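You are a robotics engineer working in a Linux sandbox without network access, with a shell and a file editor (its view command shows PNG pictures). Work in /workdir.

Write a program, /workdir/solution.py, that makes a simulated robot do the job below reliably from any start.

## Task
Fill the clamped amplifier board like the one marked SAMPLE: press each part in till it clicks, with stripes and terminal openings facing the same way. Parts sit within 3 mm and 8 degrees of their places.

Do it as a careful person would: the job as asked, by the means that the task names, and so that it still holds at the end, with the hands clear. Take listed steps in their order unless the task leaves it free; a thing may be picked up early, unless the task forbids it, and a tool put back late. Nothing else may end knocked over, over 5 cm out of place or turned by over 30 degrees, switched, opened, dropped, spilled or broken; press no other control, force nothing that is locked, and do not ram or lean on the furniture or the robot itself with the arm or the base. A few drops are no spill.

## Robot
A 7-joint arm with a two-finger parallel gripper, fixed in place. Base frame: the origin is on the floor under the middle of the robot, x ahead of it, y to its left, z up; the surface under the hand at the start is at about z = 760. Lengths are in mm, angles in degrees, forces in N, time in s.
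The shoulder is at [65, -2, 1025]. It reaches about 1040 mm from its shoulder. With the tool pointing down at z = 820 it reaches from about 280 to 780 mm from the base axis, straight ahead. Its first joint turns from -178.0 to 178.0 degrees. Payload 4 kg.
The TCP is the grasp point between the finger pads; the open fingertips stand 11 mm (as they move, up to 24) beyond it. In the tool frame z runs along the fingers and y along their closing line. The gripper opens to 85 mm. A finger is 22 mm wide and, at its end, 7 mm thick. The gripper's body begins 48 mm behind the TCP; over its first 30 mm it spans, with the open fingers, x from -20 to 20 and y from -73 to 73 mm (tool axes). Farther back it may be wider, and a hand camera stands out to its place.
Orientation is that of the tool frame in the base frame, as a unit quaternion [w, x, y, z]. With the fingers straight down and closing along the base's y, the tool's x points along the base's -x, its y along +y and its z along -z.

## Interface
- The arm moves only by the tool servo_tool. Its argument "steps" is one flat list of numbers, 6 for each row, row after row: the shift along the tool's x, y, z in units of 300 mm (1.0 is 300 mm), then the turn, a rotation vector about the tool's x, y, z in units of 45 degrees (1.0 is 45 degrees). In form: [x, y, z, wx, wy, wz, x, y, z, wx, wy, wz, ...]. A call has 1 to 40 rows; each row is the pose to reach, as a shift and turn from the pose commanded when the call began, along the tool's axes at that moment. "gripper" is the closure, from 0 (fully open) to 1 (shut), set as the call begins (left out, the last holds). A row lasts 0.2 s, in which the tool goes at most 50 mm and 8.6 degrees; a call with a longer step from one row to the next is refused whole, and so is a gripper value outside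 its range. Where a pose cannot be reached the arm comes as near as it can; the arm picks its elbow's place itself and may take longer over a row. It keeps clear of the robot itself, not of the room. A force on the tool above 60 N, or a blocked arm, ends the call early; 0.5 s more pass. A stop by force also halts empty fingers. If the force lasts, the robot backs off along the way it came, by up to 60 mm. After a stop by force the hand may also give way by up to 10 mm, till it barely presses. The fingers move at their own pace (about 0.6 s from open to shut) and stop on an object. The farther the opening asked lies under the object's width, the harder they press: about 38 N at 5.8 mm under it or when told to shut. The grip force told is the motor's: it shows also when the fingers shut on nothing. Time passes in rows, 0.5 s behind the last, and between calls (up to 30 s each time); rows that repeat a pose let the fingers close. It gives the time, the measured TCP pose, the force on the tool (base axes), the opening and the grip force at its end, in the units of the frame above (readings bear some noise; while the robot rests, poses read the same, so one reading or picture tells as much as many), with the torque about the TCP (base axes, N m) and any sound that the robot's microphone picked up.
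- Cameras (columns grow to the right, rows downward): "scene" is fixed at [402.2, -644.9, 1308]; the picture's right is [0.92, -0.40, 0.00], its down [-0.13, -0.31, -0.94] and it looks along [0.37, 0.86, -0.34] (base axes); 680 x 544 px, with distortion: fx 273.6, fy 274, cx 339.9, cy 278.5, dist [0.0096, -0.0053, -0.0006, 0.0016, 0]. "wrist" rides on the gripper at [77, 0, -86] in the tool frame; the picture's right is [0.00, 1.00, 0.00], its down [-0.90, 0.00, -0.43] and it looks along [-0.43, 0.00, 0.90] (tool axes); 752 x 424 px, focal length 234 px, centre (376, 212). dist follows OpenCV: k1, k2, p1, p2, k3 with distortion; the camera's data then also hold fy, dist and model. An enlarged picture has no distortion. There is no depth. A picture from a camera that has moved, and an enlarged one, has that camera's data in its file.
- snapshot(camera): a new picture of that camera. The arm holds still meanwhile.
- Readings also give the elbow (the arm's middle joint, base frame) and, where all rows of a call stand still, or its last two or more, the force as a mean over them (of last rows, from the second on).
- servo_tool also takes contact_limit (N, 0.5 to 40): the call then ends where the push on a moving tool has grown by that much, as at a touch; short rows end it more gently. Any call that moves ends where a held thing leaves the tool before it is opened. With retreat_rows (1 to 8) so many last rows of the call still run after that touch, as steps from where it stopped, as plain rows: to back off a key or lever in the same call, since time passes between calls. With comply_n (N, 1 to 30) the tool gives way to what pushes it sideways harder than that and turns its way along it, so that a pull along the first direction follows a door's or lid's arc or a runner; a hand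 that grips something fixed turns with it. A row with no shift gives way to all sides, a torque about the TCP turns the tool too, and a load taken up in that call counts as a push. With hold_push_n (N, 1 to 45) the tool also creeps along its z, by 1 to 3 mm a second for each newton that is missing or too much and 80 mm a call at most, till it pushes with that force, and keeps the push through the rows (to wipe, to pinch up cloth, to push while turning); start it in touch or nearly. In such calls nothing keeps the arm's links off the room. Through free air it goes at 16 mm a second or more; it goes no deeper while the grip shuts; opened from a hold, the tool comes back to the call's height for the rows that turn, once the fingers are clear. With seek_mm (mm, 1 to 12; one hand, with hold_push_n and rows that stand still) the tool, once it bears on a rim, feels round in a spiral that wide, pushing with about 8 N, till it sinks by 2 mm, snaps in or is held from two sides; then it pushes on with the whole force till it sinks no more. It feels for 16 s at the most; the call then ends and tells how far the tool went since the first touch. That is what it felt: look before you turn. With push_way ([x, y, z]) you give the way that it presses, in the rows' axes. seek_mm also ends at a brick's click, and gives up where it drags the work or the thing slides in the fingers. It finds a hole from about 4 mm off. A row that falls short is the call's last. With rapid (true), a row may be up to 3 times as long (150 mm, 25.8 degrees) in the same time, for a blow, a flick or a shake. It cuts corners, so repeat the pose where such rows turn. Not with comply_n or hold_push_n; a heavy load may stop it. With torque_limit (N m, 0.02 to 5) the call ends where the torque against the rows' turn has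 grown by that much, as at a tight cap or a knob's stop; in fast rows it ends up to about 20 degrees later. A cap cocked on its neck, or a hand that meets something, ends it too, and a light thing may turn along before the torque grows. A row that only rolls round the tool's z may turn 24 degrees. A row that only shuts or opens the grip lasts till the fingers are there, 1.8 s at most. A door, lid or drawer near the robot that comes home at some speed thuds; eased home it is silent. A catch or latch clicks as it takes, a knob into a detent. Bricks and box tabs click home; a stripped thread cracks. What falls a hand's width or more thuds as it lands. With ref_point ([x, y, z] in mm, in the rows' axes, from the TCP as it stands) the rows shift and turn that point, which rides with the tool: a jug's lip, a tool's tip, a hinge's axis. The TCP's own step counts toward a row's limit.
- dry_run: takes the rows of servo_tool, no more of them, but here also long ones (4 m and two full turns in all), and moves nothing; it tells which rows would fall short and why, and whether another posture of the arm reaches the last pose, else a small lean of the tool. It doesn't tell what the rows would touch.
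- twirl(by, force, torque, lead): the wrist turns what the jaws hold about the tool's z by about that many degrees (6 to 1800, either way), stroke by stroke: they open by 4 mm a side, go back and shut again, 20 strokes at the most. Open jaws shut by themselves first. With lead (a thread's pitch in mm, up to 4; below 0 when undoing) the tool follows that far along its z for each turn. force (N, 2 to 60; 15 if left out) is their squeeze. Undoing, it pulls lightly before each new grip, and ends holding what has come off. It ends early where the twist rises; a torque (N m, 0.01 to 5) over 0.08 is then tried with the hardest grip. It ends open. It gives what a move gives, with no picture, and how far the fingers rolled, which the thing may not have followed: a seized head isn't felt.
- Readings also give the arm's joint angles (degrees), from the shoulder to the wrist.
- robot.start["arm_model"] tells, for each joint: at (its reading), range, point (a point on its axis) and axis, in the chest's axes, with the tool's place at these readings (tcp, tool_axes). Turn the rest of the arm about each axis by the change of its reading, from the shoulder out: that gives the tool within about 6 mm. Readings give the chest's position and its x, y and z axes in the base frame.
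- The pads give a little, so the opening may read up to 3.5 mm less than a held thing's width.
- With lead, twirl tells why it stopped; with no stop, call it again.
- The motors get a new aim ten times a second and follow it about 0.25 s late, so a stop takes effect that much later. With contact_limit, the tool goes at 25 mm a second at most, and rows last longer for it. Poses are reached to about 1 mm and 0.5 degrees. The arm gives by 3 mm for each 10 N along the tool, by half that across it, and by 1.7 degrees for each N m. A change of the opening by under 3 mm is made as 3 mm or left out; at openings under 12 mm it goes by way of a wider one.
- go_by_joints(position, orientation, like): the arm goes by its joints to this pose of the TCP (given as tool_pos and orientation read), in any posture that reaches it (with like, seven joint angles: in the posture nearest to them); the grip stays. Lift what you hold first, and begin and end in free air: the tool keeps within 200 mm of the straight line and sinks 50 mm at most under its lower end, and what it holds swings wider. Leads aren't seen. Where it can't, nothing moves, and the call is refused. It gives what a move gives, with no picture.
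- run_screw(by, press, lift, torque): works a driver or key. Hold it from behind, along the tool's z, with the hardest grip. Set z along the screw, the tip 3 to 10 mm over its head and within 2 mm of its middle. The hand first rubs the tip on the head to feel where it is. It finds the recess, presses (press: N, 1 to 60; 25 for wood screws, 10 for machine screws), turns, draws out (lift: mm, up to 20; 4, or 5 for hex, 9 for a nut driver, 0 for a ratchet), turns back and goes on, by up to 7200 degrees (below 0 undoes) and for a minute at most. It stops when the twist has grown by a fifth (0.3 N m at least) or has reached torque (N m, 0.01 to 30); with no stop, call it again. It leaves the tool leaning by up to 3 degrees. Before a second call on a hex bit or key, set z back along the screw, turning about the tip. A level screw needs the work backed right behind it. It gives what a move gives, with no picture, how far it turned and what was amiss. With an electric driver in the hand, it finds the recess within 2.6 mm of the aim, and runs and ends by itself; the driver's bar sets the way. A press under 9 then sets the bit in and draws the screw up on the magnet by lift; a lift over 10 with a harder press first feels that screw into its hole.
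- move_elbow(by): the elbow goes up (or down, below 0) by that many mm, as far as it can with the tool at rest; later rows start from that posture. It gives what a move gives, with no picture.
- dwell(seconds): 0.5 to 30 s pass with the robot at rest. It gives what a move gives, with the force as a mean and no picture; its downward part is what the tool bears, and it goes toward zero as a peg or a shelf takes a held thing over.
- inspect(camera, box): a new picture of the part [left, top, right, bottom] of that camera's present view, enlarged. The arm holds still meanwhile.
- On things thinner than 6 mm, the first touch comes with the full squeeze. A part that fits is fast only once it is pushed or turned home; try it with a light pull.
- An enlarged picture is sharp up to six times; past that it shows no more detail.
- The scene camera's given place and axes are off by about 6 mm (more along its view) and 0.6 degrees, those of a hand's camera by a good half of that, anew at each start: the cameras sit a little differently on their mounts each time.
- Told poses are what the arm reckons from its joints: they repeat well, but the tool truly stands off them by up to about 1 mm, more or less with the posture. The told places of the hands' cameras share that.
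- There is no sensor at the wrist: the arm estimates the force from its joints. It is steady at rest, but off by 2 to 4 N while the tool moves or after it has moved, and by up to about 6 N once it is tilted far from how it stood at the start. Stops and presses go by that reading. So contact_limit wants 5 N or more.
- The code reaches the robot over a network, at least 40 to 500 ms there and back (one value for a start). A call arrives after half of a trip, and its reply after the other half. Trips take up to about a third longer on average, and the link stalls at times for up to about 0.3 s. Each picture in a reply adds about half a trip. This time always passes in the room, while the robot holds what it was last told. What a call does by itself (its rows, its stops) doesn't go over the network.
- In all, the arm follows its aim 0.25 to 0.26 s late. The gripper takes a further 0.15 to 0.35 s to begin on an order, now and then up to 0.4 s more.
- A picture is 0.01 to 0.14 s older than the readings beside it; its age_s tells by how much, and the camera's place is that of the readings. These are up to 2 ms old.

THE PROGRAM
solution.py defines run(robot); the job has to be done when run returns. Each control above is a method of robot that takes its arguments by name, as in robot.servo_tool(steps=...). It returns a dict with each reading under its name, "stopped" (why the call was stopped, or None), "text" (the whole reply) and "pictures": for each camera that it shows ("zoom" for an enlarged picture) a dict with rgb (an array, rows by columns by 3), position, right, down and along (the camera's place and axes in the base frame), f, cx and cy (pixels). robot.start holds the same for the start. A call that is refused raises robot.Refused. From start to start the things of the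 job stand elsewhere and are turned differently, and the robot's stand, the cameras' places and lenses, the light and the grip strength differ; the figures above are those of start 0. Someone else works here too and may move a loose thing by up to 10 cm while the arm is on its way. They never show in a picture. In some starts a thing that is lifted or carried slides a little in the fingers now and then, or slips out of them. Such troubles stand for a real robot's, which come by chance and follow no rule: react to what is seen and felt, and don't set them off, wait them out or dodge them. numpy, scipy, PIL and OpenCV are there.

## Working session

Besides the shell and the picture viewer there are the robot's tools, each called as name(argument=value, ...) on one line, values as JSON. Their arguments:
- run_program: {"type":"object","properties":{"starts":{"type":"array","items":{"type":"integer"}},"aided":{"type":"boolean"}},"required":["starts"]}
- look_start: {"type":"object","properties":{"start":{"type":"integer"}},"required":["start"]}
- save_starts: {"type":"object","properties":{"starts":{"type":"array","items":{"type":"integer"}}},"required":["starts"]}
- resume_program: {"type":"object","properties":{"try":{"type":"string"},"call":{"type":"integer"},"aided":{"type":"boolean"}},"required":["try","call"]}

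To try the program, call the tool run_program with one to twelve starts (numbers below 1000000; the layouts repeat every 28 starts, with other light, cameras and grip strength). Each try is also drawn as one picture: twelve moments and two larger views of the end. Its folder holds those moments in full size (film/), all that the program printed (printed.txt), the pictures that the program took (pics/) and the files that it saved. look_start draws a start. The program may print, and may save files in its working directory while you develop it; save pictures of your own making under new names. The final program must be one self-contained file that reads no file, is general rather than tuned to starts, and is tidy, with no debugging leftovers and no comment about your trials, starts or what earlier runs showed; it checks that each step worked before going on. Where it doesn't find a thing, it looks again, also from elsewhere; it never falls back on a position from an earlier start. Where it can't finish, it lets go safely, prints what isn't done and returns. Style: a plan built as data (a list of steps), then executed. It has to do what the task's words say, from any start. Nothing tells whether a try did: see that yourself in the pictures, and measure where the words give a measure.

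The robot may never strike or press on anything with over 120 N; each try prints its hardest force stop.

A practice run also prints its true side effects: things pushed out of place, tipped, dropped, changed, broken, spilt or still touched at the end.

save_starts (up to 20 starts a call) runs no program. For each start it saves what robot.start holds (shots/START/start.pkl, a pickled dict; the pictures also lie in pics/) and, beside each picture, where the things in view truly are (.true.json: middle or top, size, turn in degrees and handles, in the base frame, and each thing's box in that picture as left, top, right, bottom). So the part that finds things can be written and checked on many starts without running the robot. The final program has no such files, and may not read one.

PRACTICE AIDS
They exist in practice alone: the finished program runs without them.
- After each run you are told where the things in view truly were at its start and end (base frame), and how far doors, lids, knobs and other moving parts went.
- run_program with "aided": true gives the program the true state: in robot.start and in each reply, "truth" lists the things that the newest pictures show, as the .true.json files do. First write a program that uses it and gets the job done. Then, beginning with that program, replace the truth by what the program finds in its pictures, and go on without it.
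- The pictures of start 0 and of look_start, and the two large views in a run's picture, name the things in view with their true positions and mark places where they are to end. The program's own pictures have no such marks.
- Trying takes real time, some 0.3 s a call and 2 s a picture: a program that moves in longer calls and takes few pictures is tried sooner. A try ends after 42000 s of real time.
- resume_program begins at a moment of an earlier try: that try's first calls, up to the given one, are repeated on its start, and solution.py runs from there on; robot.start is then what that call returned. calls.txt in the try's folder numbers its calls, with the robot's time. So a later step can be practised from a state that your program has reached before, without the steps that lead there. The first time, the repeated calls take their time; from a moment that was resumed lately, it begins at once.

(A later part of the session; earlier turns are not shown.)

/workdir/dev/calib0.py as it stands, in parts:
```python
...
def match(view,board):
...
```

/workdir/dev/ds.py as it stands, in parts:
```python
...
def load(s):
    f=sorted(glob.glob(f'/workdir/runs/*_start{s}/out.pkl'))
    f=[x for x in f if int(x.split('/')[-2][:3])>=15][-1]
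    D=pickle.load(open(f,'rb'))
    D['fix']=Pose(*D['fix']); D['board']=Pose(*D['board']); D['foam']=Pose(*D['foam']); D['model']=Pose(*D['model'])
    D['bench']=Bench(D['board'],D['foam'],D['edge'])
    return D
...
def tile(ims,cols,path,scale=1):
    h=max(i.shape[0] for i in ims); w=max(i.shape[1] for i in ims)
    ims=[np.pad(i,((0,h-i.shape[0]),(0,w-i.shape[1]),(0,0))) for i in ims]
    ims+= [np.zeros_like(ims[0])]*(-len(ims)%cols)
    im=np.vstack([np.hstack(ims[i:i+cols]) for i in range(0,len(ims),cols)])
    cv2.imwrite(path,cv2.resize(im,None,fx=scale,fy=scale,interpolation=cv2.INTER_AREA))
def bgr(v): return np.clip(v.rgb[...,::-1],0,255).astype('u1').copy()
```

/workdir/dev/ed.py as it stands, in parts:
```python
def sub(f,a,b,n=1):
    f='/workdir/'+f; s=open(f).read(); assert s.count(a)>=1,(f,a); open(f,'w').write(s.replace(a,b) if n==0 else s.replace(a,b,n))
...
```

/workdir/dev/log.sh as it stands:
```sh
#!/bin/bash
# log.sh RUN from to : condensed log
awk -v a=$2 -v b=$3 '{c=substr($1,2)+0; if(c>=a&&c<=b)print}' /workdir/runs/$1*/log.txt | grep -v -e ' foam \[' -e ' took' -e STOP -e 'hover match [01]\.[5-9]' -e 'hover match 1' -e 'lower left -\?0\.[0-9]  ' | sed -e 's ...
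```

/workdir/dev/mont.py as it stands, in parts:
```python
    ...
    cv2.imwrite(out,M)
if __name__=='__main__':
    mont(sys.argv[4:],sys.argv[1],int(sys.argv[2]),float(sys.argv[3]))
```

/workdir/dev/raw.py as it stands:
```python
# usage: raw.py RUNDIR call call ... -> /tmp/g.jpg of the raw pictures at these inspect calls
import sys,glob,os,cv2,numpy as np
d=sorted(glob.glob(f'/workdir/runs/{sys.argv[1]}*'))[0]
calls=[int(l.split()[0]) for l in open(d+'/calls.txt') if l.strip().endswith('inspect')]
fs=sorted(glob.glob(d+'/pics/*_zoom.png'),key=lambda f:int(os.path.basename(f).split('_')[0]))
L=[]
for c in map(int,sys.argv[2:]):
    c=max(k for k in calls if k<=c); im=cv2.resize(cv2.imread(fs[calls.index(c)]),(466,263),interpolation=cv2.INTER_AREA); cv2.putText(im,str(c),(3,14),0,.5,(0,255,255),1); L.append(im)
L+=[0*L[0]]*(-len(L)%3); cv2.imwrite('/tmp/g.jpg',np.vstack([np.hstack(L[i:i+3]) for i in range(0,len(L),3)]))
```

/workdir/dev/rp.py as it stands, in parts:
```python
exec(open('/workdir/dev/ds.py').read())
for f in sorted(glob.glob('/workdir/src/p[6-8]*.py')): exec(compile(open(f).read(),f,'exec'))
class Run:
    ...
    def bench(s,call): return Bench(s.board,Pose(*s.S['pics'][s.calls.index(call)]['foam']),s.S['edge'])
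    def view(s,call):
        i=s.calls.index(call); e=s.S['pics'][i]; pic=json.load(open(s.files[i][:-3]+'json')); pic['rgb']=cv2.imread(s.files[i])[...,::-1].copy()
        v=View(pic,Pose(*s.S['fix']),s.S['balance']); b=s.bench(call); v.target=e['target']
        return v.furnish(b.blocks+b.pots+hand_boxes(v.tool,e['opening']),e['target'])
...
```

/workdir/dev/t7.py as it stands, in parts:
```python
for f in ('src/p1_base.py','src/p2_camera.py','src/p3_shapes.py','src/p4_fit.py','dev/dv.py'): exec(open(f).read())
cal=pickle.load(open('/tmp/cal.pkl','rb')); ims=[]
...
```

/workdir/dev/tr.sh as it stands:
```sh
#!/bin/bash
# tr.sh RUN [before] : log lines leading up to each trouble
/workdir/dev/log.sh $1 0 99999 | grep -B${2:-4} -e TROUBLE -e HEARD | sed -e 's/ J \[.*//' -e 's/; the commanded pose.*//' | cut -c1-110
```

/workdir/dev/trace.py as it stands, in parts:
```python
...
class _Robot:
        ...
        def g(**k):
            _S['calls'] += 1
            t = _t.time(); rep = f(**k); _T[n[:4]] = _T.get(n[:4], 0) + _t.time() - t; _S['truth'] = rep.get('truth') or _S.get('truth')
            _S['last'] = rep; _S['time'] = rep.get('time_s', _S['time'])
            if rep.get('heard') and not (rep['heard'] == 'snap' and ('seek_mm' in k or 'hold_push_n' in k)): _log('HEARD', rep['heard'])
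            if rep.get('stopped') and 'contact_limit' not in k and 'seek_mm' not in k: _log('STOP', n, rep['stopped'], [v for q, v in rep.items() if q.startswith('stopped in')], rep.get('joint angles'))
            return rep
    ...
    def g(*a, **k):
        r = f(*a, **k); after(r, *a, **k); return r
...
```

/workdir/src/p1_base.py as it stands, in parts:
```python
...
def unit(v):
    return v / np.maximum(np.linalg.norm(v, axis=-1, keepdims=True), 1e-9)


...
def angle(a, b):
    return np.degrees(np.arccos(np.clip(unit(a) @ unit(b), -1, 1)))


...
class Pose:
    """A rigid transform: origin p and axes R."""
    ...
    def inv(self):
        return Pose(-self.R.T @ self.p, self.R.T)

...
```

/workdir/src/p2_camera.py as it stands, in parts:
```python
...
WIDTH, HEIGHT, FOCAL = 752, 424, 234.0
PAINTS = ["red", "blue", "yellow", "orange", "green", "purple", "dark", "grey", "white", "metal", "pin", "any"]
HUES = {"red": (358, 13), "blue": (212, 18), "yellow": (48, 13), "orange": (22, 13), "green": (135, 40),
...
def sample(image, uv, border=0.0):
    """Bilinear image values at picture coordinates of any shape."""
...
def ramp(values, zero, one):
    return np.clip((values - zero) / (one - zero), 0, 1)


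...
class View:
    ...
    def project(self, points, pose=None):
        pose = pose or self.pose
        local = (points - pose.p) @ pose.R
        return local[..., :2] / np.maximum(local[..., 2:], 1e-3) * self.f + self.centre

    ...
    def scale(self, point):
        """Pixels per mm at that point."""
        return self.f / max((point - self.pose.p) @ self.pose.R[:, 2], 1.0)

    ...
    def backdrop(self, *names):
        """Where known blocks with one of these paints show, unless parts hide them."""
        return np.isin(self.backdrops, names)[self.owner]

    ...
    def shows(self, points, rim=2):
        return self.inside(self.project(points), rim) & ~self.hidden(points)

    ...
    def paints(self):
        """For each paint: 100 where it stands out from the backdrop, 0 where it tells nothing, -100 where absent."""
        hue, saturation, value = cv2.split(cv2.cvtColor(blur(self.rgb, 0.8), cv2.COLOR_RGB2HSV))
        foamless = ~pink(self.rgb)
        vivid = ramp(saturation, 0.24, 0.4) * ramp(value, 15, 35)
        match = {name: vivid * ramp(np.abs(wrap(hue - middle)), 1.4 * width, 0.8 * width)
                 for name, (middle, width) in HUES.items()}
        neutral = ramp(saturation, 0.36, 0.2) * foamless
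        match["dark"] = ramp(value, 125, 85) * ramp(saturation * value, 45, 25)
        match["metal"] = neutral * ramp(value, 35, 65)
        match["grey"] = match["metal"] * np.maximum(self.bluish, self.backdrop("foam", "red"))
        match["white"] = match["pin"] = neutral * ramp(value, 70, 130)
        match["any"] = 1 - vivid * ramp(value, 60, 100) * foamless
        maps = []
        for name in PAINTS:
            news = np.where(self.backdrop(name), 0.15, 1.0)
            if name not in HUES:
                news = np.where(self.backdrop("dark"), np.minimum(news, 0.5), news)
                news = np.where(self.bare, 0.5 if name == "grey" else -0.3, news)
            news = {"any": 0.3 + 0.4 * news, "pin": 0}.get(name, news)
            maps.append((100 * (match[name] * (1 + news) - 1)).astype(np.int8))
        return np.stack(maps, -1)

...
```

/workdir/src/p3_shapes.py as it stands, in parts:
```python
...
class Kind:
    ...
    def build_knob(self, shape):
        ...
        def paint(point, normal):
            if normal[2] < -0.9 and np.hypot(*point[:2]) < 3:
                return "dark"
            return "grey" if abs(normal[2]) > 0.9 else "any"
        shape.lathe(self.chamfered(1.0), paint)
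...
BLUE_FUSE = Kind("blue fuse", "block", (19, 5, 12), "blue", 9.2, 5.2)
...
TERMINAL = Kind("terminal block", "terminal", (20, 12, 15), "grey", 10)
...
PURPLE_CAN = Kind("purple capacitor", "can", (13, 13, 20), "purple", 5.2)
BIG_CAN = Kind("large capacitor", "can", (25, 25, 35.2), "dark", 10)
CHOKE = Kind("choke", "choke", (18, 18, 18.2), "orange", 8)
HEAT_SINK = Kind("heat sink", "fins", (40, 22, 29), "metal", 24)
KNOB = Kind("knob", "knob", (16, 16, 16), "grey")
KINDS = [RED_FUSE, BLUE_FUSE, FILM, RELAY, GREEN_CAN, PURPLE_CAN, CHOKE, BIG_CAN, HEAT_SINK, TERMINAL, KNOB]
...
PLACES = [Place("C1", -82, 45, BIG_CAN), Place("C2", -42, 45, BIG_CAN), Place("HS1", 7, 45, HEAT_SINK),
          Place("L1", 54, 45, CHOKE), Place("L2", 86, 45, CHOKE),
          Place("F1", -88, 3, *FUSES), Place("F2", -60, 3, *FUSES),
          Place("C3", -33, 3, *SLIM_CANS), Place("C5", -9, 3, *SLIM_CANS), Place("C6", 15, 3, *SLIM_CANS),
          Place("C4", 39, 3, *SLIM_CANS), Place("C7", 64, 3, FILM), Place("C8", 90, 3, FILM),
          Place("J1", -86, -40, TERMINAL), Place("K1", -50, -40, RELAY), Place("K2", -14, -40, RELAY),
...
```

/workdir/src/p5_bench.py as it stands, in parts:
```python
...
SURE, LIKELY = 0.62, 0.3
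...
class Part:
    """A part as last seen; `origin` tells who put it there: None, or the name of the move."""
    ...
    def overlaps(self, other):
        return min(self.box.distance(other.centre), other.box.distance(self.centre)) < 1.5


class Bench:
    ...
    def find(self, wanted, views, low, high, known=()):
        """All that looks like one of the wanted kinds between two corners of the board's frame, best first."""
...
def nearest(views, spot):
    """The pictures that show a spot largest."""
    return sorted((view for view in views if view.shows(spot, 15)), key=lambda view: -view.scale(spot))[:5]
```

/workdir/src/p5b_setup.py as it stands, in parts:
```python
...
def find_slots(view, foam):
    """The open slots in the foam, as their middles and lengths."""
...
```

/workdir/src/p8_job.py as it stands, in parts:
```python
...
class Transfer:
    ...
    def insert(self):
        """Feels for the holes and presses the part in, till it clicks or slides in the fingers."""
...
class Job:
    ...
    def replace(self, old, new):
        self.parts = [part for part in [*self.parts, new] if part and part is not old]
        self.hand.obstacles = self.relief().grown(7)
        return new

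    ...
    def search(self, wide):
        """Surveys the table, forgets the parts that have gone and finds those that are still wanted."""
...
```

View /tmp/g.jpg

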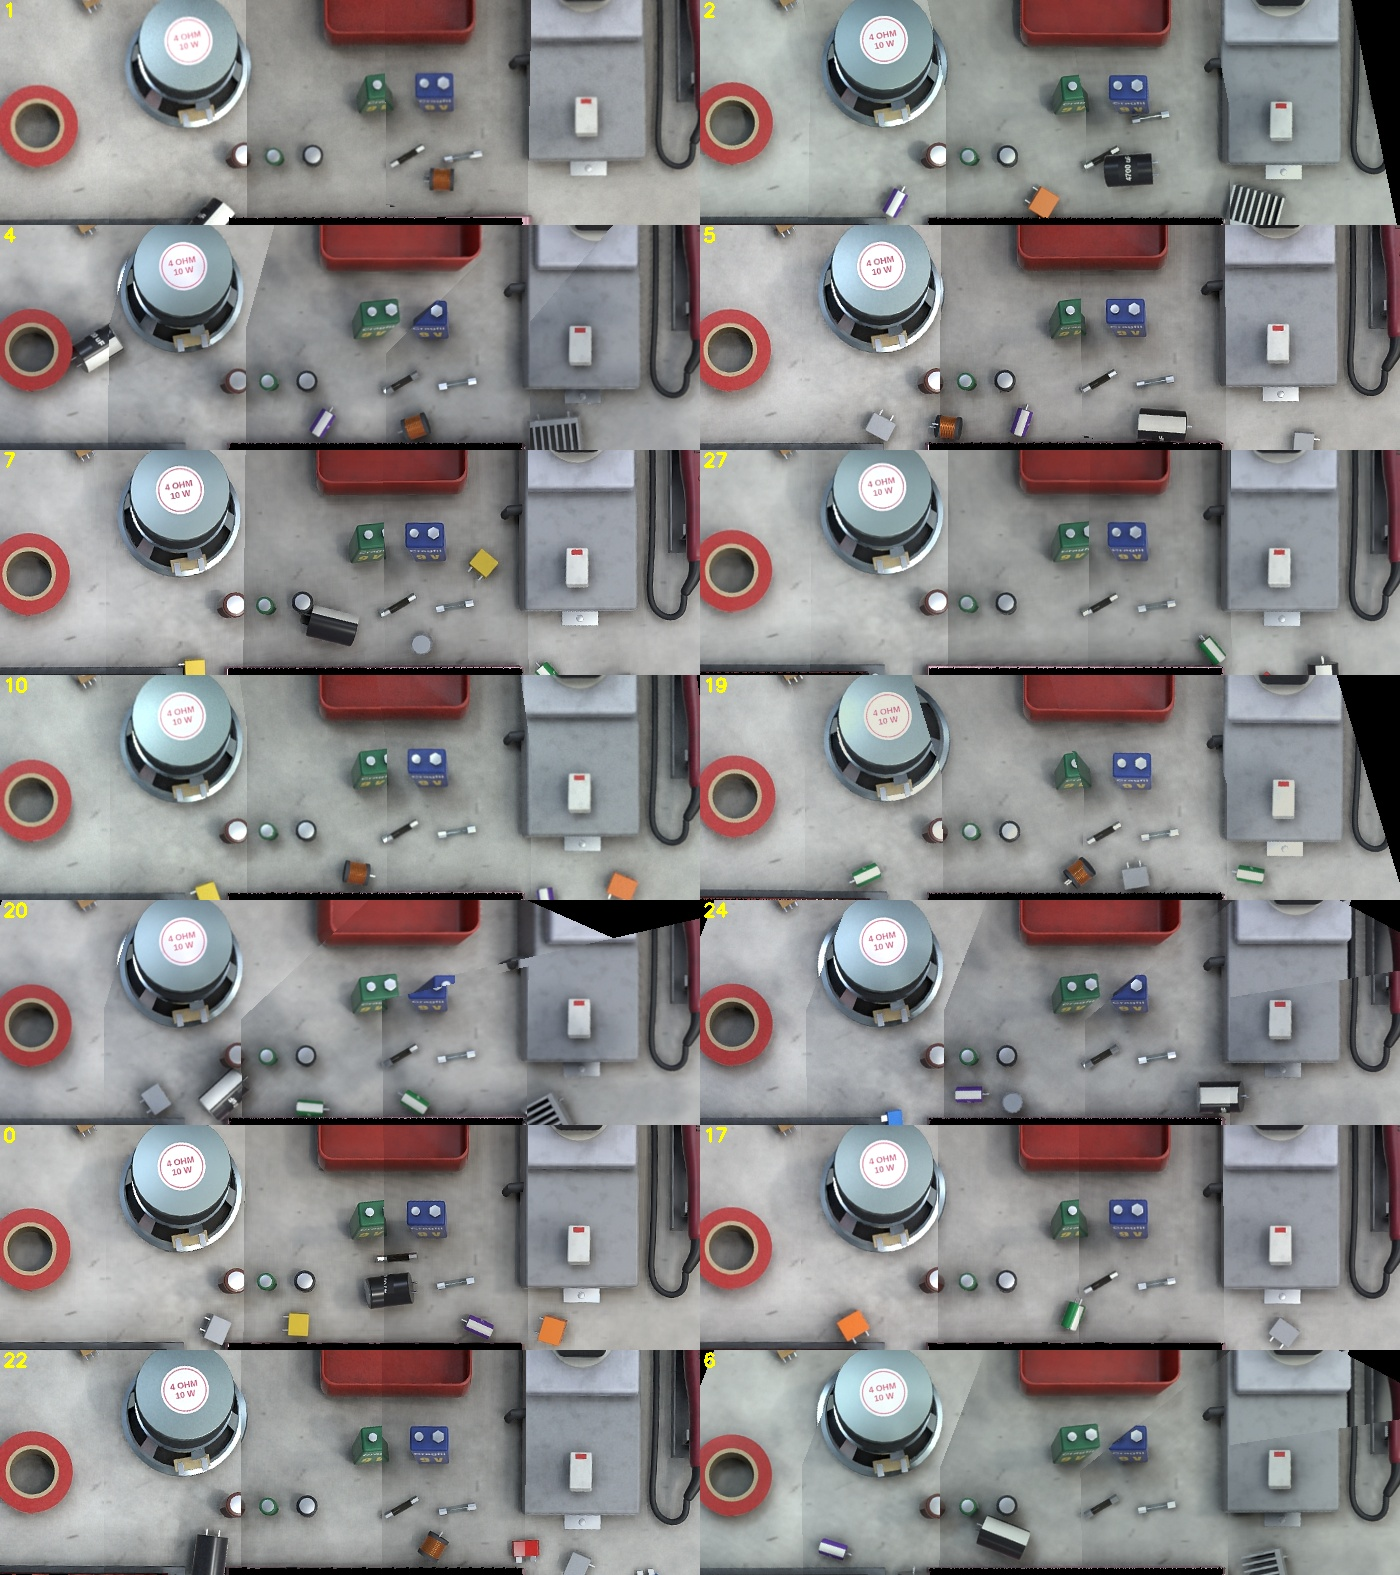

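```bash
cd /workdir; dev/tr.sh 028_start4 3 | grep -v -e '^--' | cut -c1-105
```

```text
[383] L 4.8 touch
[386] L 4.7 touch
[389] L 4.8 touch
[390] TROUBLE the pins of the film cap do not find the slot
[408] film cap at [11.9 -3.9 4.8] t90 s0.82 m0.3 1 E [1.2 -0.1 1.3] y-1 t90
[408] PLAN lay film cap lean 0 w 18.0 m0.87
[412] L 7.9 touch
[412] TROUBLE the film cap has something in the fingers' way
[693] INS term 9 off [-0.4 -0.4 1. ]
[695] == C1
[701] large cap at [-218.3 166.2 -1.8] t90 s0.77 m0.9 1
[701] TROUBLE there is no room to take the large cap
[780] seek [0.2, -0.5, -9.4] None sank
[781] INS knob 10 off [0.3 0.1 -8.1]
[786] L 3.2 touch
[787] HEARD snap
[894] == K2
[900] relay at [-133.2 -39.2 -6. ] t90 s0.86 m0.1 1 E [0.5 1.2 0.4] y0 t90
[900] PLAN lay relay lean 0 w 26.7 m0.39
[907] TROUBLE stopped in row 24: the held thing left the tool
[995] INS relay 13 off [-0.8 -0.6 1.2]
[997] == BASS
[1003] knob at [236.9 187.3 -6. ] t90 s0.79 m4.2 168
[1003] TROUBLE there is no room to take the knob
[1004] == BASS
[1018] knob at [238.6 190.5 -6. ] t90 s0.77 m6.3 164
[1018] TROUBLE there is no room to take the knob
[1032] L -0.1 touch
[1041] blue fuse at [-24.9 41.5 2.5] t90 s0.74 m1.7 0 E [0.1 0.6 0.9] y-0 t90
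[1041] PLAN stand blue fuse lean 64 w 19.0 m-0.02
[1047] TROUBLE stopped in row 23: the held thing left the tool
[1164] ih [0. 0.1 0. ] turn 0.0 E [1.5 0.4 -0.1] y-1 t2
[1173] red fuse at [75.5 62.8 6. ] t0 s0.95 m1.5 0 E [-0.5 0.1 0.4] y-0 t0
[1173] PLAN insert red fuse lean 0 w 5.0 m0.73
[1179] TROUBLE stopped in row 4: the held thing left the tool
[1258] foam came along True t44 24.9
[1263] foam came along False t26 24.9
[1267] ih [0.1 0. 0.1] turn 0.0 E [0.6 -0.3 -0.3] y-1 t0
[1267] TROUBLE the large cap sits badly in the fingers
[1269] TROUBLE stopped in row 16: the held thing left the tool
[1444] ih [0.1 0. 0.1] turn -0.0 E [1.4 0.6 -0.6] y0 t0
[1453] film cap at [75.2 63.2 7.4] t0 s0.96 m1.1 0 E [0.2 0.5 0.8] y0 t0
[1453] PLAN insert film cap lean 0 w 10.0 m0.80
[1460] TROUBLE stopped in row 7: the held thing left the tool
[1520] INS film cap 18 off [0. -0.7 1.3]
[1522] == BASS
[1536] knob at [236.9 201.3 -6.1] t90 s0.78 m7.9 163
[1536] TROUBLE there is no room to take the knob
[1537] == BASS
[1551] knob at [236.7 198.4 -6.1] t90 s0.78 m0.8 176
[1551] TROUBLE there is no room to take the knob or to drag it out
[1560] sample K1:r8 C7:f8 C3:g6/45 C5:p6/43 C4:g5/31 J1:t7/7 HS1:h6 C6:p6/32 J2:t6/6 C1:l6/36 VOL:k7 L1:c
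[1560] == BASS
[1574] knob at [236. 199.2 -6. ] t90 s0.66 m0.1 178
[1574] TROUBLE there is no room to take the knob or to drag it out
```

```bash
cd /workdir; dev/tr.sh 028_start5 3 | grep -v -e '^--' | cut -c1-105
```

```text
[179] relay at [48.6 -24.6 7.9] t0 s1.02 m0.4 1 E [-0.4 -0.3 1.2] y1 t0
[179] PLAN insert relay lean 0 w 16.0 m0.81
[186] ih [-0.3 -0. 4.3] turn 5.0 E [-0.4 -0.7 0.2] y-0 t0
[186] TROUBLE the relay does not sit still in the fingers
[285] purple cap at [-17.7 -45. 6.3] t90 s0.65 m5.8 50 E [0.3 -0.7 1.7] y0 t90
[285] PLAN stand purple cap lean 64 w 13.0 m0.37
[288] hover 0.46 shift [-1. -0.3 -0. ]
[292] TROUBLE stopped in row 24: the held thing left the tool
[354] L -0.8 touch
[362] purple cap at [-14. -42. 6.3] t90 s0.72 m2.8 1 E [0.3 -0.2 1.7] y-1 t90
[362] PLAN stand purple cap lean 64 w 13.0 m0.37
[368] TROUBLE stopped in row 27: the held thing left the tool
[666] term at [46.9 -23.6 7.5] t0 s0.84 m1.5 0 E [0.4 -0.4 1.8] y0 t0
[666] PLAN insert term lean 0 w 12.0 m0.80
[674] ih [0.1 0. 4.6] turn 1.0 E [-0.2 -0.5 -1.1] y-0 t1
[674] TROUBLE the term does not sit still in the fingers
[739] ih [-0.1 0.1 -0.1] turn -0.0 E [1.1 -0.7 -0.9] y1 t1
[747] purple cap at [50.2 -24.9 9.8] t0 s0.81 m1.9 1 E [0.3 -0.9 1.2] y0 t0
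[747] PLAN insert purple cap lean 0 w 13.0 m0.89
[753] TROUBLE stopped in row 15: the held thing left the tool
[905] == C1
[911] large cap at [67.8 110.2 -1.6] t90 s0.78 m0.7 4
[911] PLAN lay large cap lean 15 w 43.8 m0.43
[917] TROUBLE the large cap has slipped in the fingers
[1041] large cap at [47.8 -24.4 17.5] t0 s0.77 m0.9 1
[1041] PLAN insert large cap lean 0 w 25.0 m0.93
[1049] ih [0.2 -0. 0.1] turn 0.0 
[1051] HEARD snap
[1091] heat sink at [73.1 61. 14.1] t0 s0.68 m2.1 0 E [-0.4 -1.8 1.5] y0 t0
[1091] PLAN insert heat sink! lean 15 w 22.0 m0.51
[1098] ih [-1.4 -0.1 6. ] turn 1.0 E [-2.2 -0.7 0.8] y0 t2
[1098] TROUBLE the heat sink does not sit still in the fingers
[1319] PLAN insert green cap lean 1 w 13.0 m0.52
[1327] foam came along False t43 12.9
[1331] ih [-0.3 0.1 -0.2] turn 0.0 E [0.6 1. -6.1] y2 t17
[1331] TROUBLE the green cap sits badly in the fingers
[1335] L 9.8 touch
[1335] TROUBLE the pins of the green cap do not find the slot
[1387] green cap at [-95.3 -66.6 9.9] t0 s0.92 m1.4 1 E [0.8 -1.3 1.3] y1 t0
[1387] PLAN insert green cap lean 0 w 13.0 m0.87
[1394] ih [-0.2 0.1 -0.2] turn 0.0 E [1.5 1. -1.5] y1 t0
[1394] TROUBLE the green cap sits badly in the fingers
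[1433] L 2.3 touch
[1434] seek [0.2, 0.0, -2.3] None sank
[1435] INS purple cap 17 off [0.4 0. -0.3]
[1436] HEARD snap
```

```bash
cd /workdir; python - <<'E'
import sys,re,glob,cv2,numpy as np
# all knob studies of runs 025-028: second crop of each
L=[]
for d in sorted(glob.glob('/workdir/runs/02[5-8]_start*')):
    i=0;C={};seen=[]
    try: lines=open(d+'/log.txt').read().splitlines()
    except: continue
    for line in lines:
        n=2 if '] study' in line else 1 if 'hover match' in line or 'in hand match' in line else 0
        if n==2 and 'knob' in line and 'NOT F' not in line:
            p=np.array(re.search(r'at \[(.*?)\]',line).group(1).split(),float)
            if all(np.linalg.norm(p-q)>20 for q in seen):
                seen.append(p); k=i+1
                im=C.setdefault(k//35,cv2.imread(f'{d}/shots{k//35}.jpg'))
                if im is not None:
                    r,q=divmod(k%35,7); c=cv2.resize(im[200*r:200*r+200,200*q:200*q+200],(150,150)); cv2.putText(c,d.split('/')[-1].replace('_start','/'),(2,145),0,.45,(0,255,255),1); L.append(c)
        i+=n
print(len(L)); L+=[0*L[0]]*(-len(L)%9); cv2.imwrite('/tmp/g.jpg',np.vstack([np.hstack(L[i:i+9]) for i in range(0,len(L),9)]))
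E
```

```text
43[ WARN:0@0.234] global loadsave.cpp:275 findDecoder imread_('/workdir/runs/026_start5/shots0.jpg'): can't open/read file: check file path/integrity
[ WARN:0@0.234] global loadsave.cpp:275 findDecoder imread_('/workdir/runs/026_start5/shots1.jpg'): can't open/read file: check file path/integrity
```

View /tmp/g.jpg

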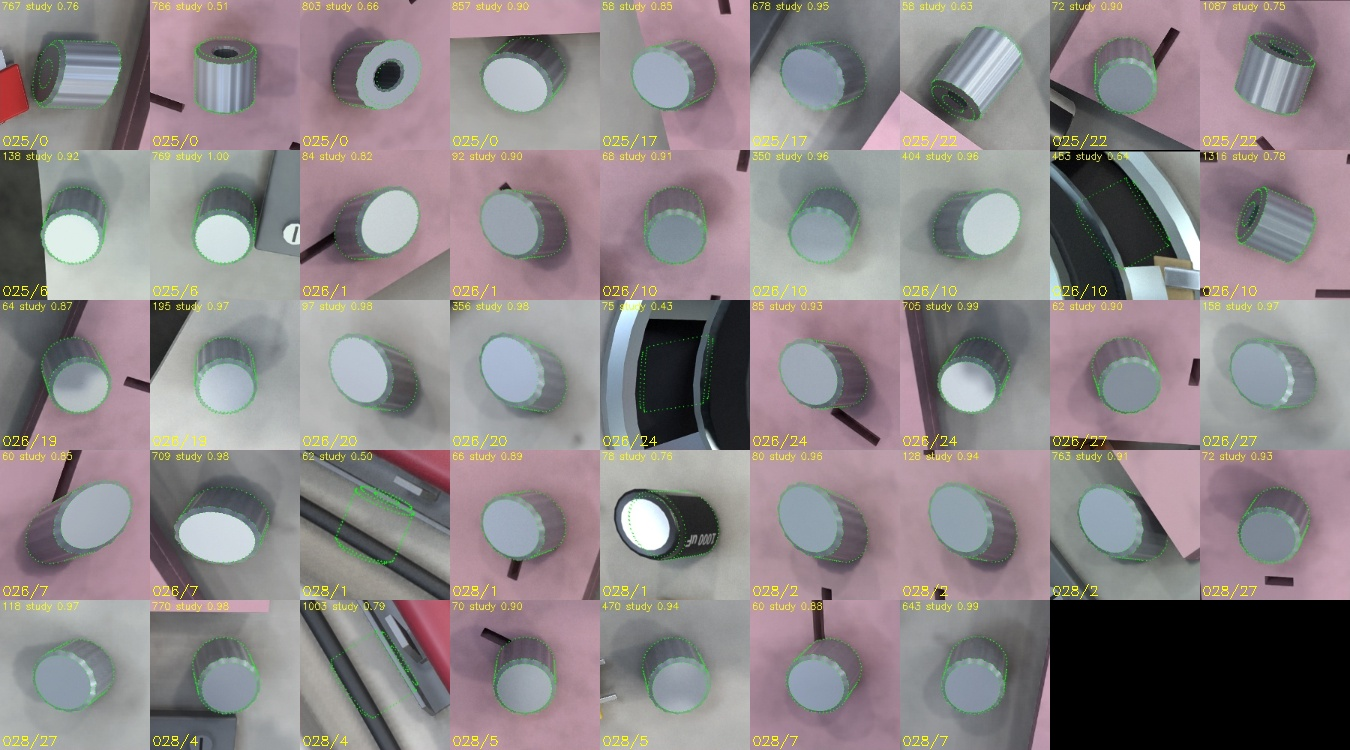

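```bash
cd /workdir
cat dev/ed.py; cp -r src /tmp/src_028
python - <<'E'
import sys; sys.path.insert(0,'/workdir/dev')
exec(open('/workdir/dev/ed.py').read())
sub('p2_camera','"metal", "pin", "any"]','"metal", "pin", "any", "shiny"]')
sub('p2_camera','''        match["any"] = 1 - vivid * ramp(value, 60, 100) * foamless
''','''        match["any"] = 1 - vivid * ramp(value, 60, 100) * foamless
        match["shiny"] = match["any"] * ramp(value, 35, 60)
''')
sub('p2_camera','{"any": 0.3 + 0.4 * news, "pin": 0}','{"any": 0.3 + 0.4 * news, "shiny": 0.3 + 0.4 * news, "pin": 0}')
sub('p3_shapes','return "grey" if abs(normal[2]) > 0.9 else "any"','return "grey" if abs(normal[2]) > 0.9 else "shiny"')
E
cat > dev/leads.py <<'E'
# leads.py RUN START: all leads of the first survey -> /tmp/leads/RUN_START.pkl
exec(open('/workdir/dev/rp.py').read())
import sys,time
def survey_views(r):
    P=[p for p in r.S['pics'] if p['foam'] is not None]; out=[]
    for p in P:
        q=Pose(*p['foam']).inv()@p['target']
        if abs(q[2]+10)<.01: out.append(p['call'])
        elif out: break
    return [r.view(c) for c in out[:15]], r.bench(out[0])
RUNS=[(28,1),(28,2),(28,4),(28,5),(28,7),(28,27),(26,10),(26,19),(26,20),(26,24),(26,1),(26,7),(26,27),(25,0),(25,17),(25,22),(25,6),(24,3)]
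if __name__=='__main__':
  os.makedirs('/tmp/leads',exist_ok=True)
  for n,s in RUNS[int(sys.argv[1])::2]:
    t=time.time(); r=Run(n,s); V,b=survey_views(r)
    wanted=[k for p in PLACES for k in p.kinds[:1]]+[BLUE_FUSE,PURPLE_CAN,PURPLE_CAN]+[KNOB,TERMINAL,HEAT_SINK,BIG_CAN,CHOKE]*2
    L=b.find(wanted,V,(-50,b.edge),(540,190))
    pickle.dump([(p.kind.name,p.pose.p,p.pose.R,p.score) for p in L],open(f'/tmp/leads/{n}_{s}.pkl','wb')); print(n,s,len(V),len(L),round(time.time()-t),flush=True)
E
(OMP_NUM_THREADS=1 python dev/leads.py 0 > /tmp/l0.txt 2>&1 &); (OMP_NUM_THREADS=1 python dev/leads.py 1 > /tmp/l1.txt 2>&1 &); sleep 200; cat /tmp/l0.txt /tmp/l1.txt
```

```text
def sub(f,a,b,n=1):
    f='/workdir/'+f; s=open(f).read(); assert s.count(a)>=1,(f,a); open(f,'w').write(s.replace(a,b) if n==0 else s.replace(a,b,n))
def cut(f,a,b,new):
    f='/workdir/'+f; s=open(f).read(); i=s.index(a); j=s.index(b,i) if b else len(s); open(f,'w').write(s[:i]+new+s[j:])
28 1 15 48 76
28 4 15 51 69
28 2 15 42 75
28 5 15 54 69Traceback (most recent call last):
  File "<stdin>", line 3, in <module>
  File "<string>", line 2, in sub
FileNotFoundError: [Errno 2] No such file or directory: '/workdir/p2_camera'
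```

```bash
cd /workdir; pkill -f leads.py; mkdir -p /tmp/leads_old; mv /tmp/leads/* /tmp/leads_old/
cat > dev/ed.py <<'E'
import glob as _g
def _path(f): return '/workdir/'+f if '/' in f else _g.glob(f'/workdir/src/{f}_*.py')[0]
def sub(f,a,b,n=1):
    f=_path(f); s=open(f).read(); assert s.count(a)>=1,(f,a); open(f,'w').write(s.replace(a,b) if n==0 else s.replace(a,b,n))
def cut(f,a,b,new):
    f=_path(f); s=open(f).read(); i=s.index(a); j=s.index(b,i) if b else len(s); open(f,'w').write(s[:i]+new+s[j:])
E
python - <<'E'
exec(open('/workdir/dev/ed.py').read())
sub('p2','"metal", "pin", "any"]','"metal", "pin", "any", "shiny"]')
sub('p2','''        match["any"] = 1 - vivid * ramp(value, 60, 100) * foamless
''','''        match["any"] = 1 - vivid * ramp(value, 60, 100) * foamless
        match["shiny"] = match["any"] * ramp(value, 35, 60)
''')
sub('p2','{"any": 0.3 + 0.4 * news, "pin": 0}','{"any": 0.3 + 0.4 * news, "shiny": 0.3 + 0.4 * news, "pin": 0}')
sub('p3','return "grey" if abs(normal[2]) > 0.9 else "any"','return "grey" if abs(normal[2]) > 0.9 else "shiny"')
E
(OMP_NUM_THREADS=1 python dev/leads.py 0 > /tmp/l0.txt 2>&1 &); (OMP_NUM_THREADS=1 python dev/leads.py 1 > /tmp/l1.txt 2>&1 &)
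dev/log.sh 028_start5 905 935; dev/log.sh 028_start27 0 3000 | grep -e TROUBLE -e 'heat' | cut -c1-100 | head -30; python dev/raw.py 028_start5 909 911 913 921 925 929
```

```text
[905] == C1
[911] large cap at [67.8 110.2 -1.6] t90 s0.78 m0.7 4
[911] PLAN lay large cap lean 15 w 43.8 m0.43
[917] TROUBLE the large cap has slipped in the fingers J [10. 70. -12. 31. 1. 92. 140.]
[920] L 17.1 touch
[929] large cap at [66.2 109. -1.9] t90 s0.85 m2.1 56
[929] == C1
[96] heat sink at [196.6 6.4 -3.4] t90 s0.95 m0.5 0 E [0.4 -1. -0.1] y0 t90
[96] TROUBLE there is no slot for the heat sink J [0. 57. -8. 51. 7. 72. 8.]
[111] heat sink at [195.2 5.5 -3.4] t90 s1.00 m0.0 0 E [0.4 -1. -0.1] y0 t90
[111] TROUBLE there is no slot for the heat sink J [-0. 57. -9. 51. 8. 73. 8.]
[881] TROUBLE the film cap is stuck in the foam J [17. 69. -24. 36. 23. 78. 108.]
[958] heat sink at [197.7 26.3 -3.2] t90 s1.02 m0.3 0 E [0.2 -1.1 0. ] y0 t90
[958] TROUBLE there is no slot for the heat sink J [11. 65. 5. 33. -4. 82. -67.]
[973] heat sink at [198. 26.1 -3.1] t90 s1.01 m0.2 0 E [0.3 -1.2 0.1] y0 t90
[973] TROUBLE there is no slot for the heat sink J [12. 65. 8. 34. -8. 82. -64.]
[996] heat sink at [197.5 26.1 -3.2] t90 s1.01 m0.2 0 E [0.1 -1.2 0.1] y0 t90
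[996] TROUBLE there is no slot for the heat sink J [12. 63. 7. 37. -6. 80. -59.]
[1011] heat sink at [197.7 25.7 -3.4] t90 s1.02 m0.4 0 E [0.1 -0.9 -0.2] y0 t90
[1011] TROUBLE there is no slot for the heat sink J [12. 62. 8. 41. -7. 78. -51.]
[1034] heat sink at [197.7 24.8 -3.2] t90 s1.02 m0.4 0 E [0.4 -1. 0. ] y0 t90
[1034] TROUBLE there is no slot for the heat sink J [12. 61. 7. 42. -7. 77. -48.]
[1049] heat sink at [198.2 23.3 -3.3] t90 s1.01 m0.2 0 E [0.4 -1.2 -0. ] y0 t90
[1049] TROUBLE there is no slot for the heat sink J [11. 61. 6. 43. -6. 77. -48.]
```

View /tmp/g.jpg

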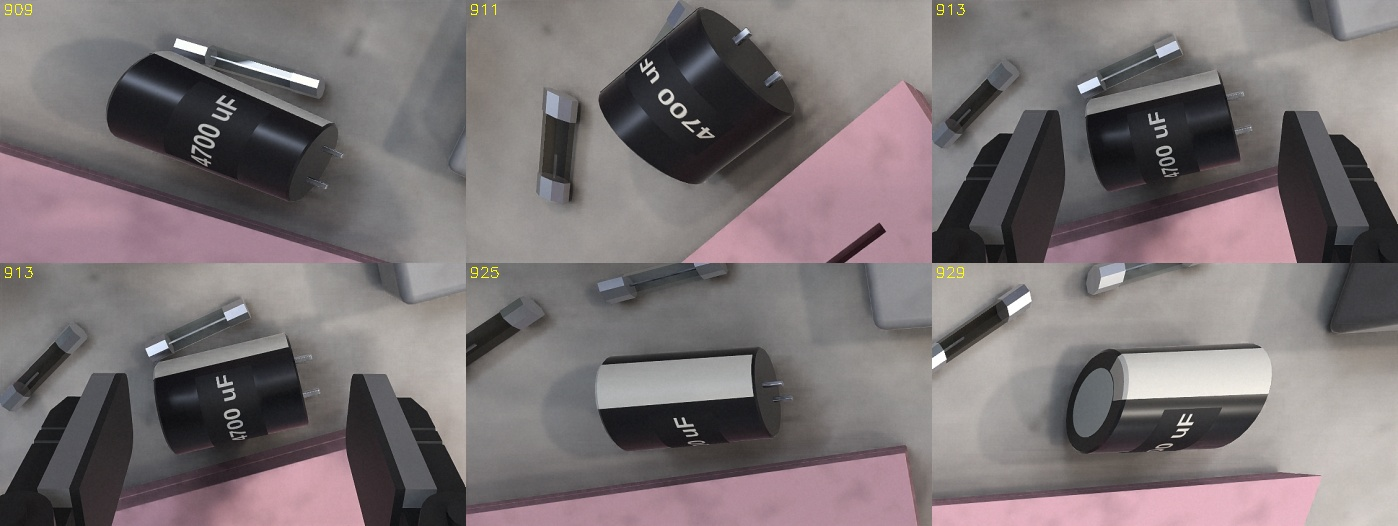

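```bash
cd /workdir; grep -n ' foam \[' runs/028_start27/log.txt | awk '{print $1,$NF}' | tr '\n' ' '; python dev/raw.py 028_start27 92 107 954 992 1030 1045
```

```text
6:[68 16 20:[92 15 24:[99 15 28:[114 15 40:[133 15 47:[149 15 65:[187 15 72:[202 15 90:[241 15 97:[257 15 115:[292 15 122:[307 15 140:[343 15 147:[358 15 165:[397 15 183:[431 15 190:[446 15 208:[480 15 215:[495 15 222:[510 15 240:[546 15 247:[563 15 266:[604 15 273:[624 15 291:[659 15 298:[675 15 317:[714 15 324:[729 15 342:[767 15 349:[782 15 367:[817 15 374:[832 15 392:[868 15 402:[890 15 414:[914 15 427:[946 16 431:[961 16 436:[984 16 440:[999 16 445:[1022 16 449:[1037 16 
```

View /tmp/g.jpg

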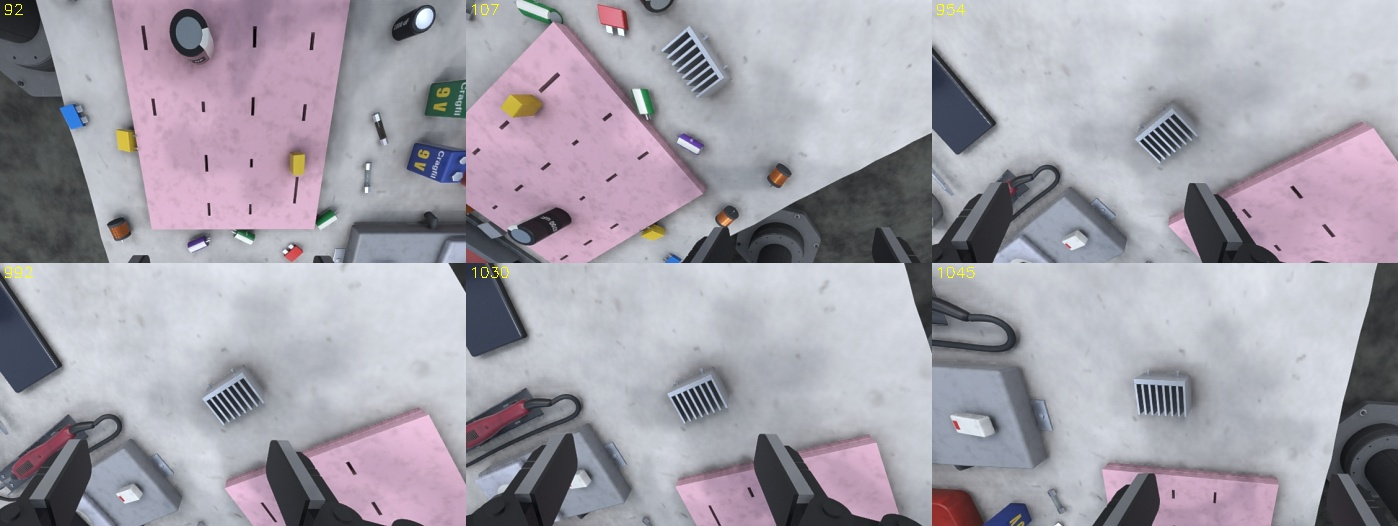

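```bash
cd /workdir; cat > /tmp/a.py <<'E'
exec(open('/workdir/dev/rp.py').read())
np.set_printoptions(suppress=True,precision=1,linewidth=200)
r=Run(28,27); ims=[]
for c in (92,914,946,1037):
    v=r.view(c); b=r.bench(r.calls[r.calls.index(c)+1]); S=find_slots(v,b.foam)
    print(c,b.board.inv()@b.foam.p,[(tuple((b.foam.inv()@m)[:2].round().astype(int).tolist()),l) for m,l in S if l>15.5 or (b.foam.inv()@m)[1]>50])
    xs,ys=np.arange(20,130,.25),np.arange(100,30,-.25); G=b.foam@np.stack(np.broadcast_arrays(xs,ys[:,None],0.0),-1); ims.append(sample(bgr(v),v.project(G)))
tile(ims,2,'/tmp/g.jpg')
E
python /tmp/a.py; dev/log.sh 028_start27 865 946 | cut -c1-100; cat /tmp/l0.txt /tmp/l1.txt
```

```text
92 [268.8 -11.2  -7.6] [((-44, 61), np.float64(11.0)), ((6, 61), np.float64(13.0))]
914 [266.1 -22.3  -7.6] [((-95, 62), np.float64(13.0)), ((-46, 62), np.float64(11.0)), ((4, 62), np.float64(13.0))]
946 [266.6 -22.3  -7.6] [((47, -23), np.float64(15.75)), ((-95, 62), np.float64(13.0)), ((-46, 62), np.float64(11.0)), ((4, 63), np.float64(13.25))]
1037 [266.6 -20.7  -7.6] [((47, -25), np.float64(15.75)), ((-95, -24), np.float64(15.75)), ((-45, 61), np.float64(11.0)), ((4, 61), np.float64(13.25)), ((-95, 61), np.float64(13.0))]
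[866] == C8
[872] film cap at [46.9 59.2 6. ] t0 s0.95 m1.9 0 E [-0.4 -0.5 -0.7] y-1 t0
[872] PLAN insert film cap lean 0 w 10.0 m0.86
[880] foam came along True t36 10.4
[881] TROUBLE the film cap is stuck in the foam J [17. 69. -24. 36. 23. 78. 108.]
[888] film cap at [47.5 60.1 9. ] t2 s0.94 m3.1 1 E [-0.4 -0.4 -1.7] y1 t1
[888] == C8
[894] film cap at [44.8 59.6 9.9] t1 s0.94 m2.8 1 E [-0.8 -0.5 -0.8] y1 t1
[894] PLAN insert film cap lean 1 w 10.0 m0.88
[902] foam came along False t35 10.0
[906] ih [0. 0. 0.] turn -0.0 E [0.7 0.7 -0.1] y0 t2
[908] L 3.2 touch
[909] seek [0.2, -0.3, -1.0] snap sank
[910] INS film cap 17 off [0.1 0.2 1.7]
[912] == C2
[918] large cap at [-43.5 -25.8 17.6] t1 s0.68 m2.0 1 E [-0.7 -1. 0.9] y0 t0
[918] PLAN insert large cap lean 0 w 25.0 m0.89
[926] foam came along False t44 24.8
[930] ih [0.2 0.1 0.2] turn 0.0 E [0.7 0.4 -0.3] y2 t1
[932] L 2.6 touch
[933] seek [0.1, -0.3, -0.9] snap sank
[934] INS large cap 18 off [-0.1 -0.3 1.5]
[944] sample VOL:k6 BASS:k5 C5:p7/38 L1:c6 J1:t8/11 C1:l6/30 L2:c6 C6:p6/31 C3:g8/36 C4:g6/22 K1:r8 
[944] == HS1
```

View /tmp/g.jpg

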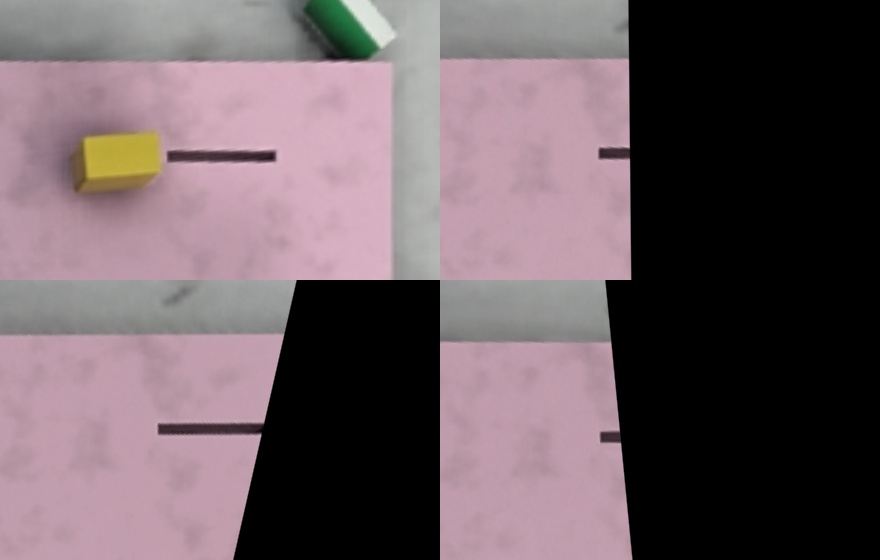

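```bash
cd /workdir; sleep 420; cat /tmp/l0.txt /tmp/l1.txt | wc -l; cat > dev/feat.py <<'E'
__name__='x'; exec(open('/workdir/dev/leads.py').read())
K={k.name:k for k in KINDS}
def features(kind,pose,views):
    ring=[];S=np.zeros((2,len(PAINTS)));O=np.zeros((2,6))
    for v in views:
        c=pose@kind.middle; s=v.scale(c); m=np.zeros(v.size[::-1],np.uint8)
        cv2.fillConvexPoly(m,cv2.convexHull(v.project(pose@kind.body).astype(np.int32)),1)
        d=cv2.distanceTransform(1-m,cv2.DIST_L2,3)/s; band=(d>2)&(d<8)&~v.backdrop('hand')
        ring.append((v.bare|~v.backdrop('table'))[band].mean() if band.any() else 0)
        sk=kind.fine.skin; P=pose@sk[:,:3]; f=(unit(v.pose.p-P)*(sk[:,3:6]@pose.R.T)).sum(1); ok=(f>.3)&v.shows(P)
        u,w=v.project(P[ok]).astype(int).T; pa=sk[ok,7].astype(int); wt=(f*sk[:,6])[ok]
        S+=[np.bincount(pa,wt*t,len(PAINTS)) for t in (v.paints[w,u,pa]>-40,1)]
    pm={PAINTS[i]:round(S[0,i]/S[1,i],2) for i in range(len(PAINTS)) if S[1,i]>8*len(views) and PAINTS[i]!='pin'}
    return round(np.median(ring),2),pm
def truth(s):
    out=[]
    for f in glob.glob(f'/workdir/shots/{s}/pics/*.true.json'):
        T=json.load(open(f)); T=T if isinstance(T,list) else T.get('things',T); out+=[(t['name'],np.array(t['centre'])) for t in T if 'centre' in t]
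    return out
rows=[]
for n,s in RUNS:
    f=f'/tmp/leads/{n}_{s}.pkl'
    if not os.path.exists(f): continue
    r=Run(n,s); V,b=survey_views(r); T=truth(s); L=[Part(K[k],Pose(p,R),sc) for k,p,R,sc in pickle.load(open(f,'rb'))]
    for p in L:
        near=nearest(V,p.centre); words=p.kind.name.split()
        hit=[t for t,c in T if np.linalg.norm(c-p.centre)<12]; lab='T' if any(all(w in t for w in words) for t in hit) else 'O' if hit else 'F'
        if any(q.score>max(p.score,SURE) and q.overlaps(p) for q in L): lab+='x'
        rows.append((n,s,p.kind.name,lab,round(p.score,2),(b.foam.inv()@p.centre).round(),round(angle(p.pose.R[:,2],Z)),*features(p.kind,p.pose,near),ov(near[0],p.kind,p.pose,120)))
pickle.dump(rows,open('/tmp/rows.pkl','wb')); print(len(rows))
E
cat /tmp/l0.txt /tmp/l1.txt | wc -l
```

```text
14
14
```

```bash
cd /workdir; sleep 100; while pgrep -f leads.py >/dev/null; do sleep 5; done; python dev/feat.py; python - <<'E'
import pickle,numpy as np,collections
R=pickle.load(open('/tmp/rows.pkl','rb'))
for k in sorted({r[2] for r in R}):
    T=[r for r in R if r[2]==k and r[3]=='T']; F=[r for r in R if r[2]==k and r[3] in 'FO']
    print(k,'T',len(T),'score',np.sort([r[4] for r in T])[:5],'ring',np.sort([r[7] for r in T])[:5],'| F',len(F),np.sort([r[4] for r in F])[::-1][:8])
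print()
for r in sorted([r for r in R if r[2]=='knob' and 'x' not in r[3] and (r[4]>.42 or r[7]>.6)],key=lambda r:(r[0],r[1],-r[4])): print(r[0],r[1],r[3],r[4],r[5],r[6],r[7],{k:float(v) for k,v in r[8].items()})
E
```

```text
numpy/_core/fromnumeric.py:3860: RuntimeWarning: Mean of empty slice.
  return _methods._mean(a, axis=axis, dtype=dtype,
numpy/_core/_methods.py:144: RuntimeWarning: invalid value encountered in scalar divide
  ret = ret.dtype.type(ret / rcount)
Traceback (most recent call last):
  File "/workdir/dev/feat.py", line 29, in <module>
    rows.append((n,s,p.kind.name,lab,round(p.score,2),(b.foam.inv()@p.centre).round(),round(angle(p.pose.R[:,2],Z)),*features(p.kind,p.pose,near),ov(near[0],p.kind,p.pose,120)))
                                                                                                                                                     ~~~~^^^
IndexError: list index out of range
Traceback (most recent call last):
  File "<stdin>", line 2, in <module>
FileNotFoundError: [Errno 2] No such file or directory: '/tmp/rows.pkl'
```

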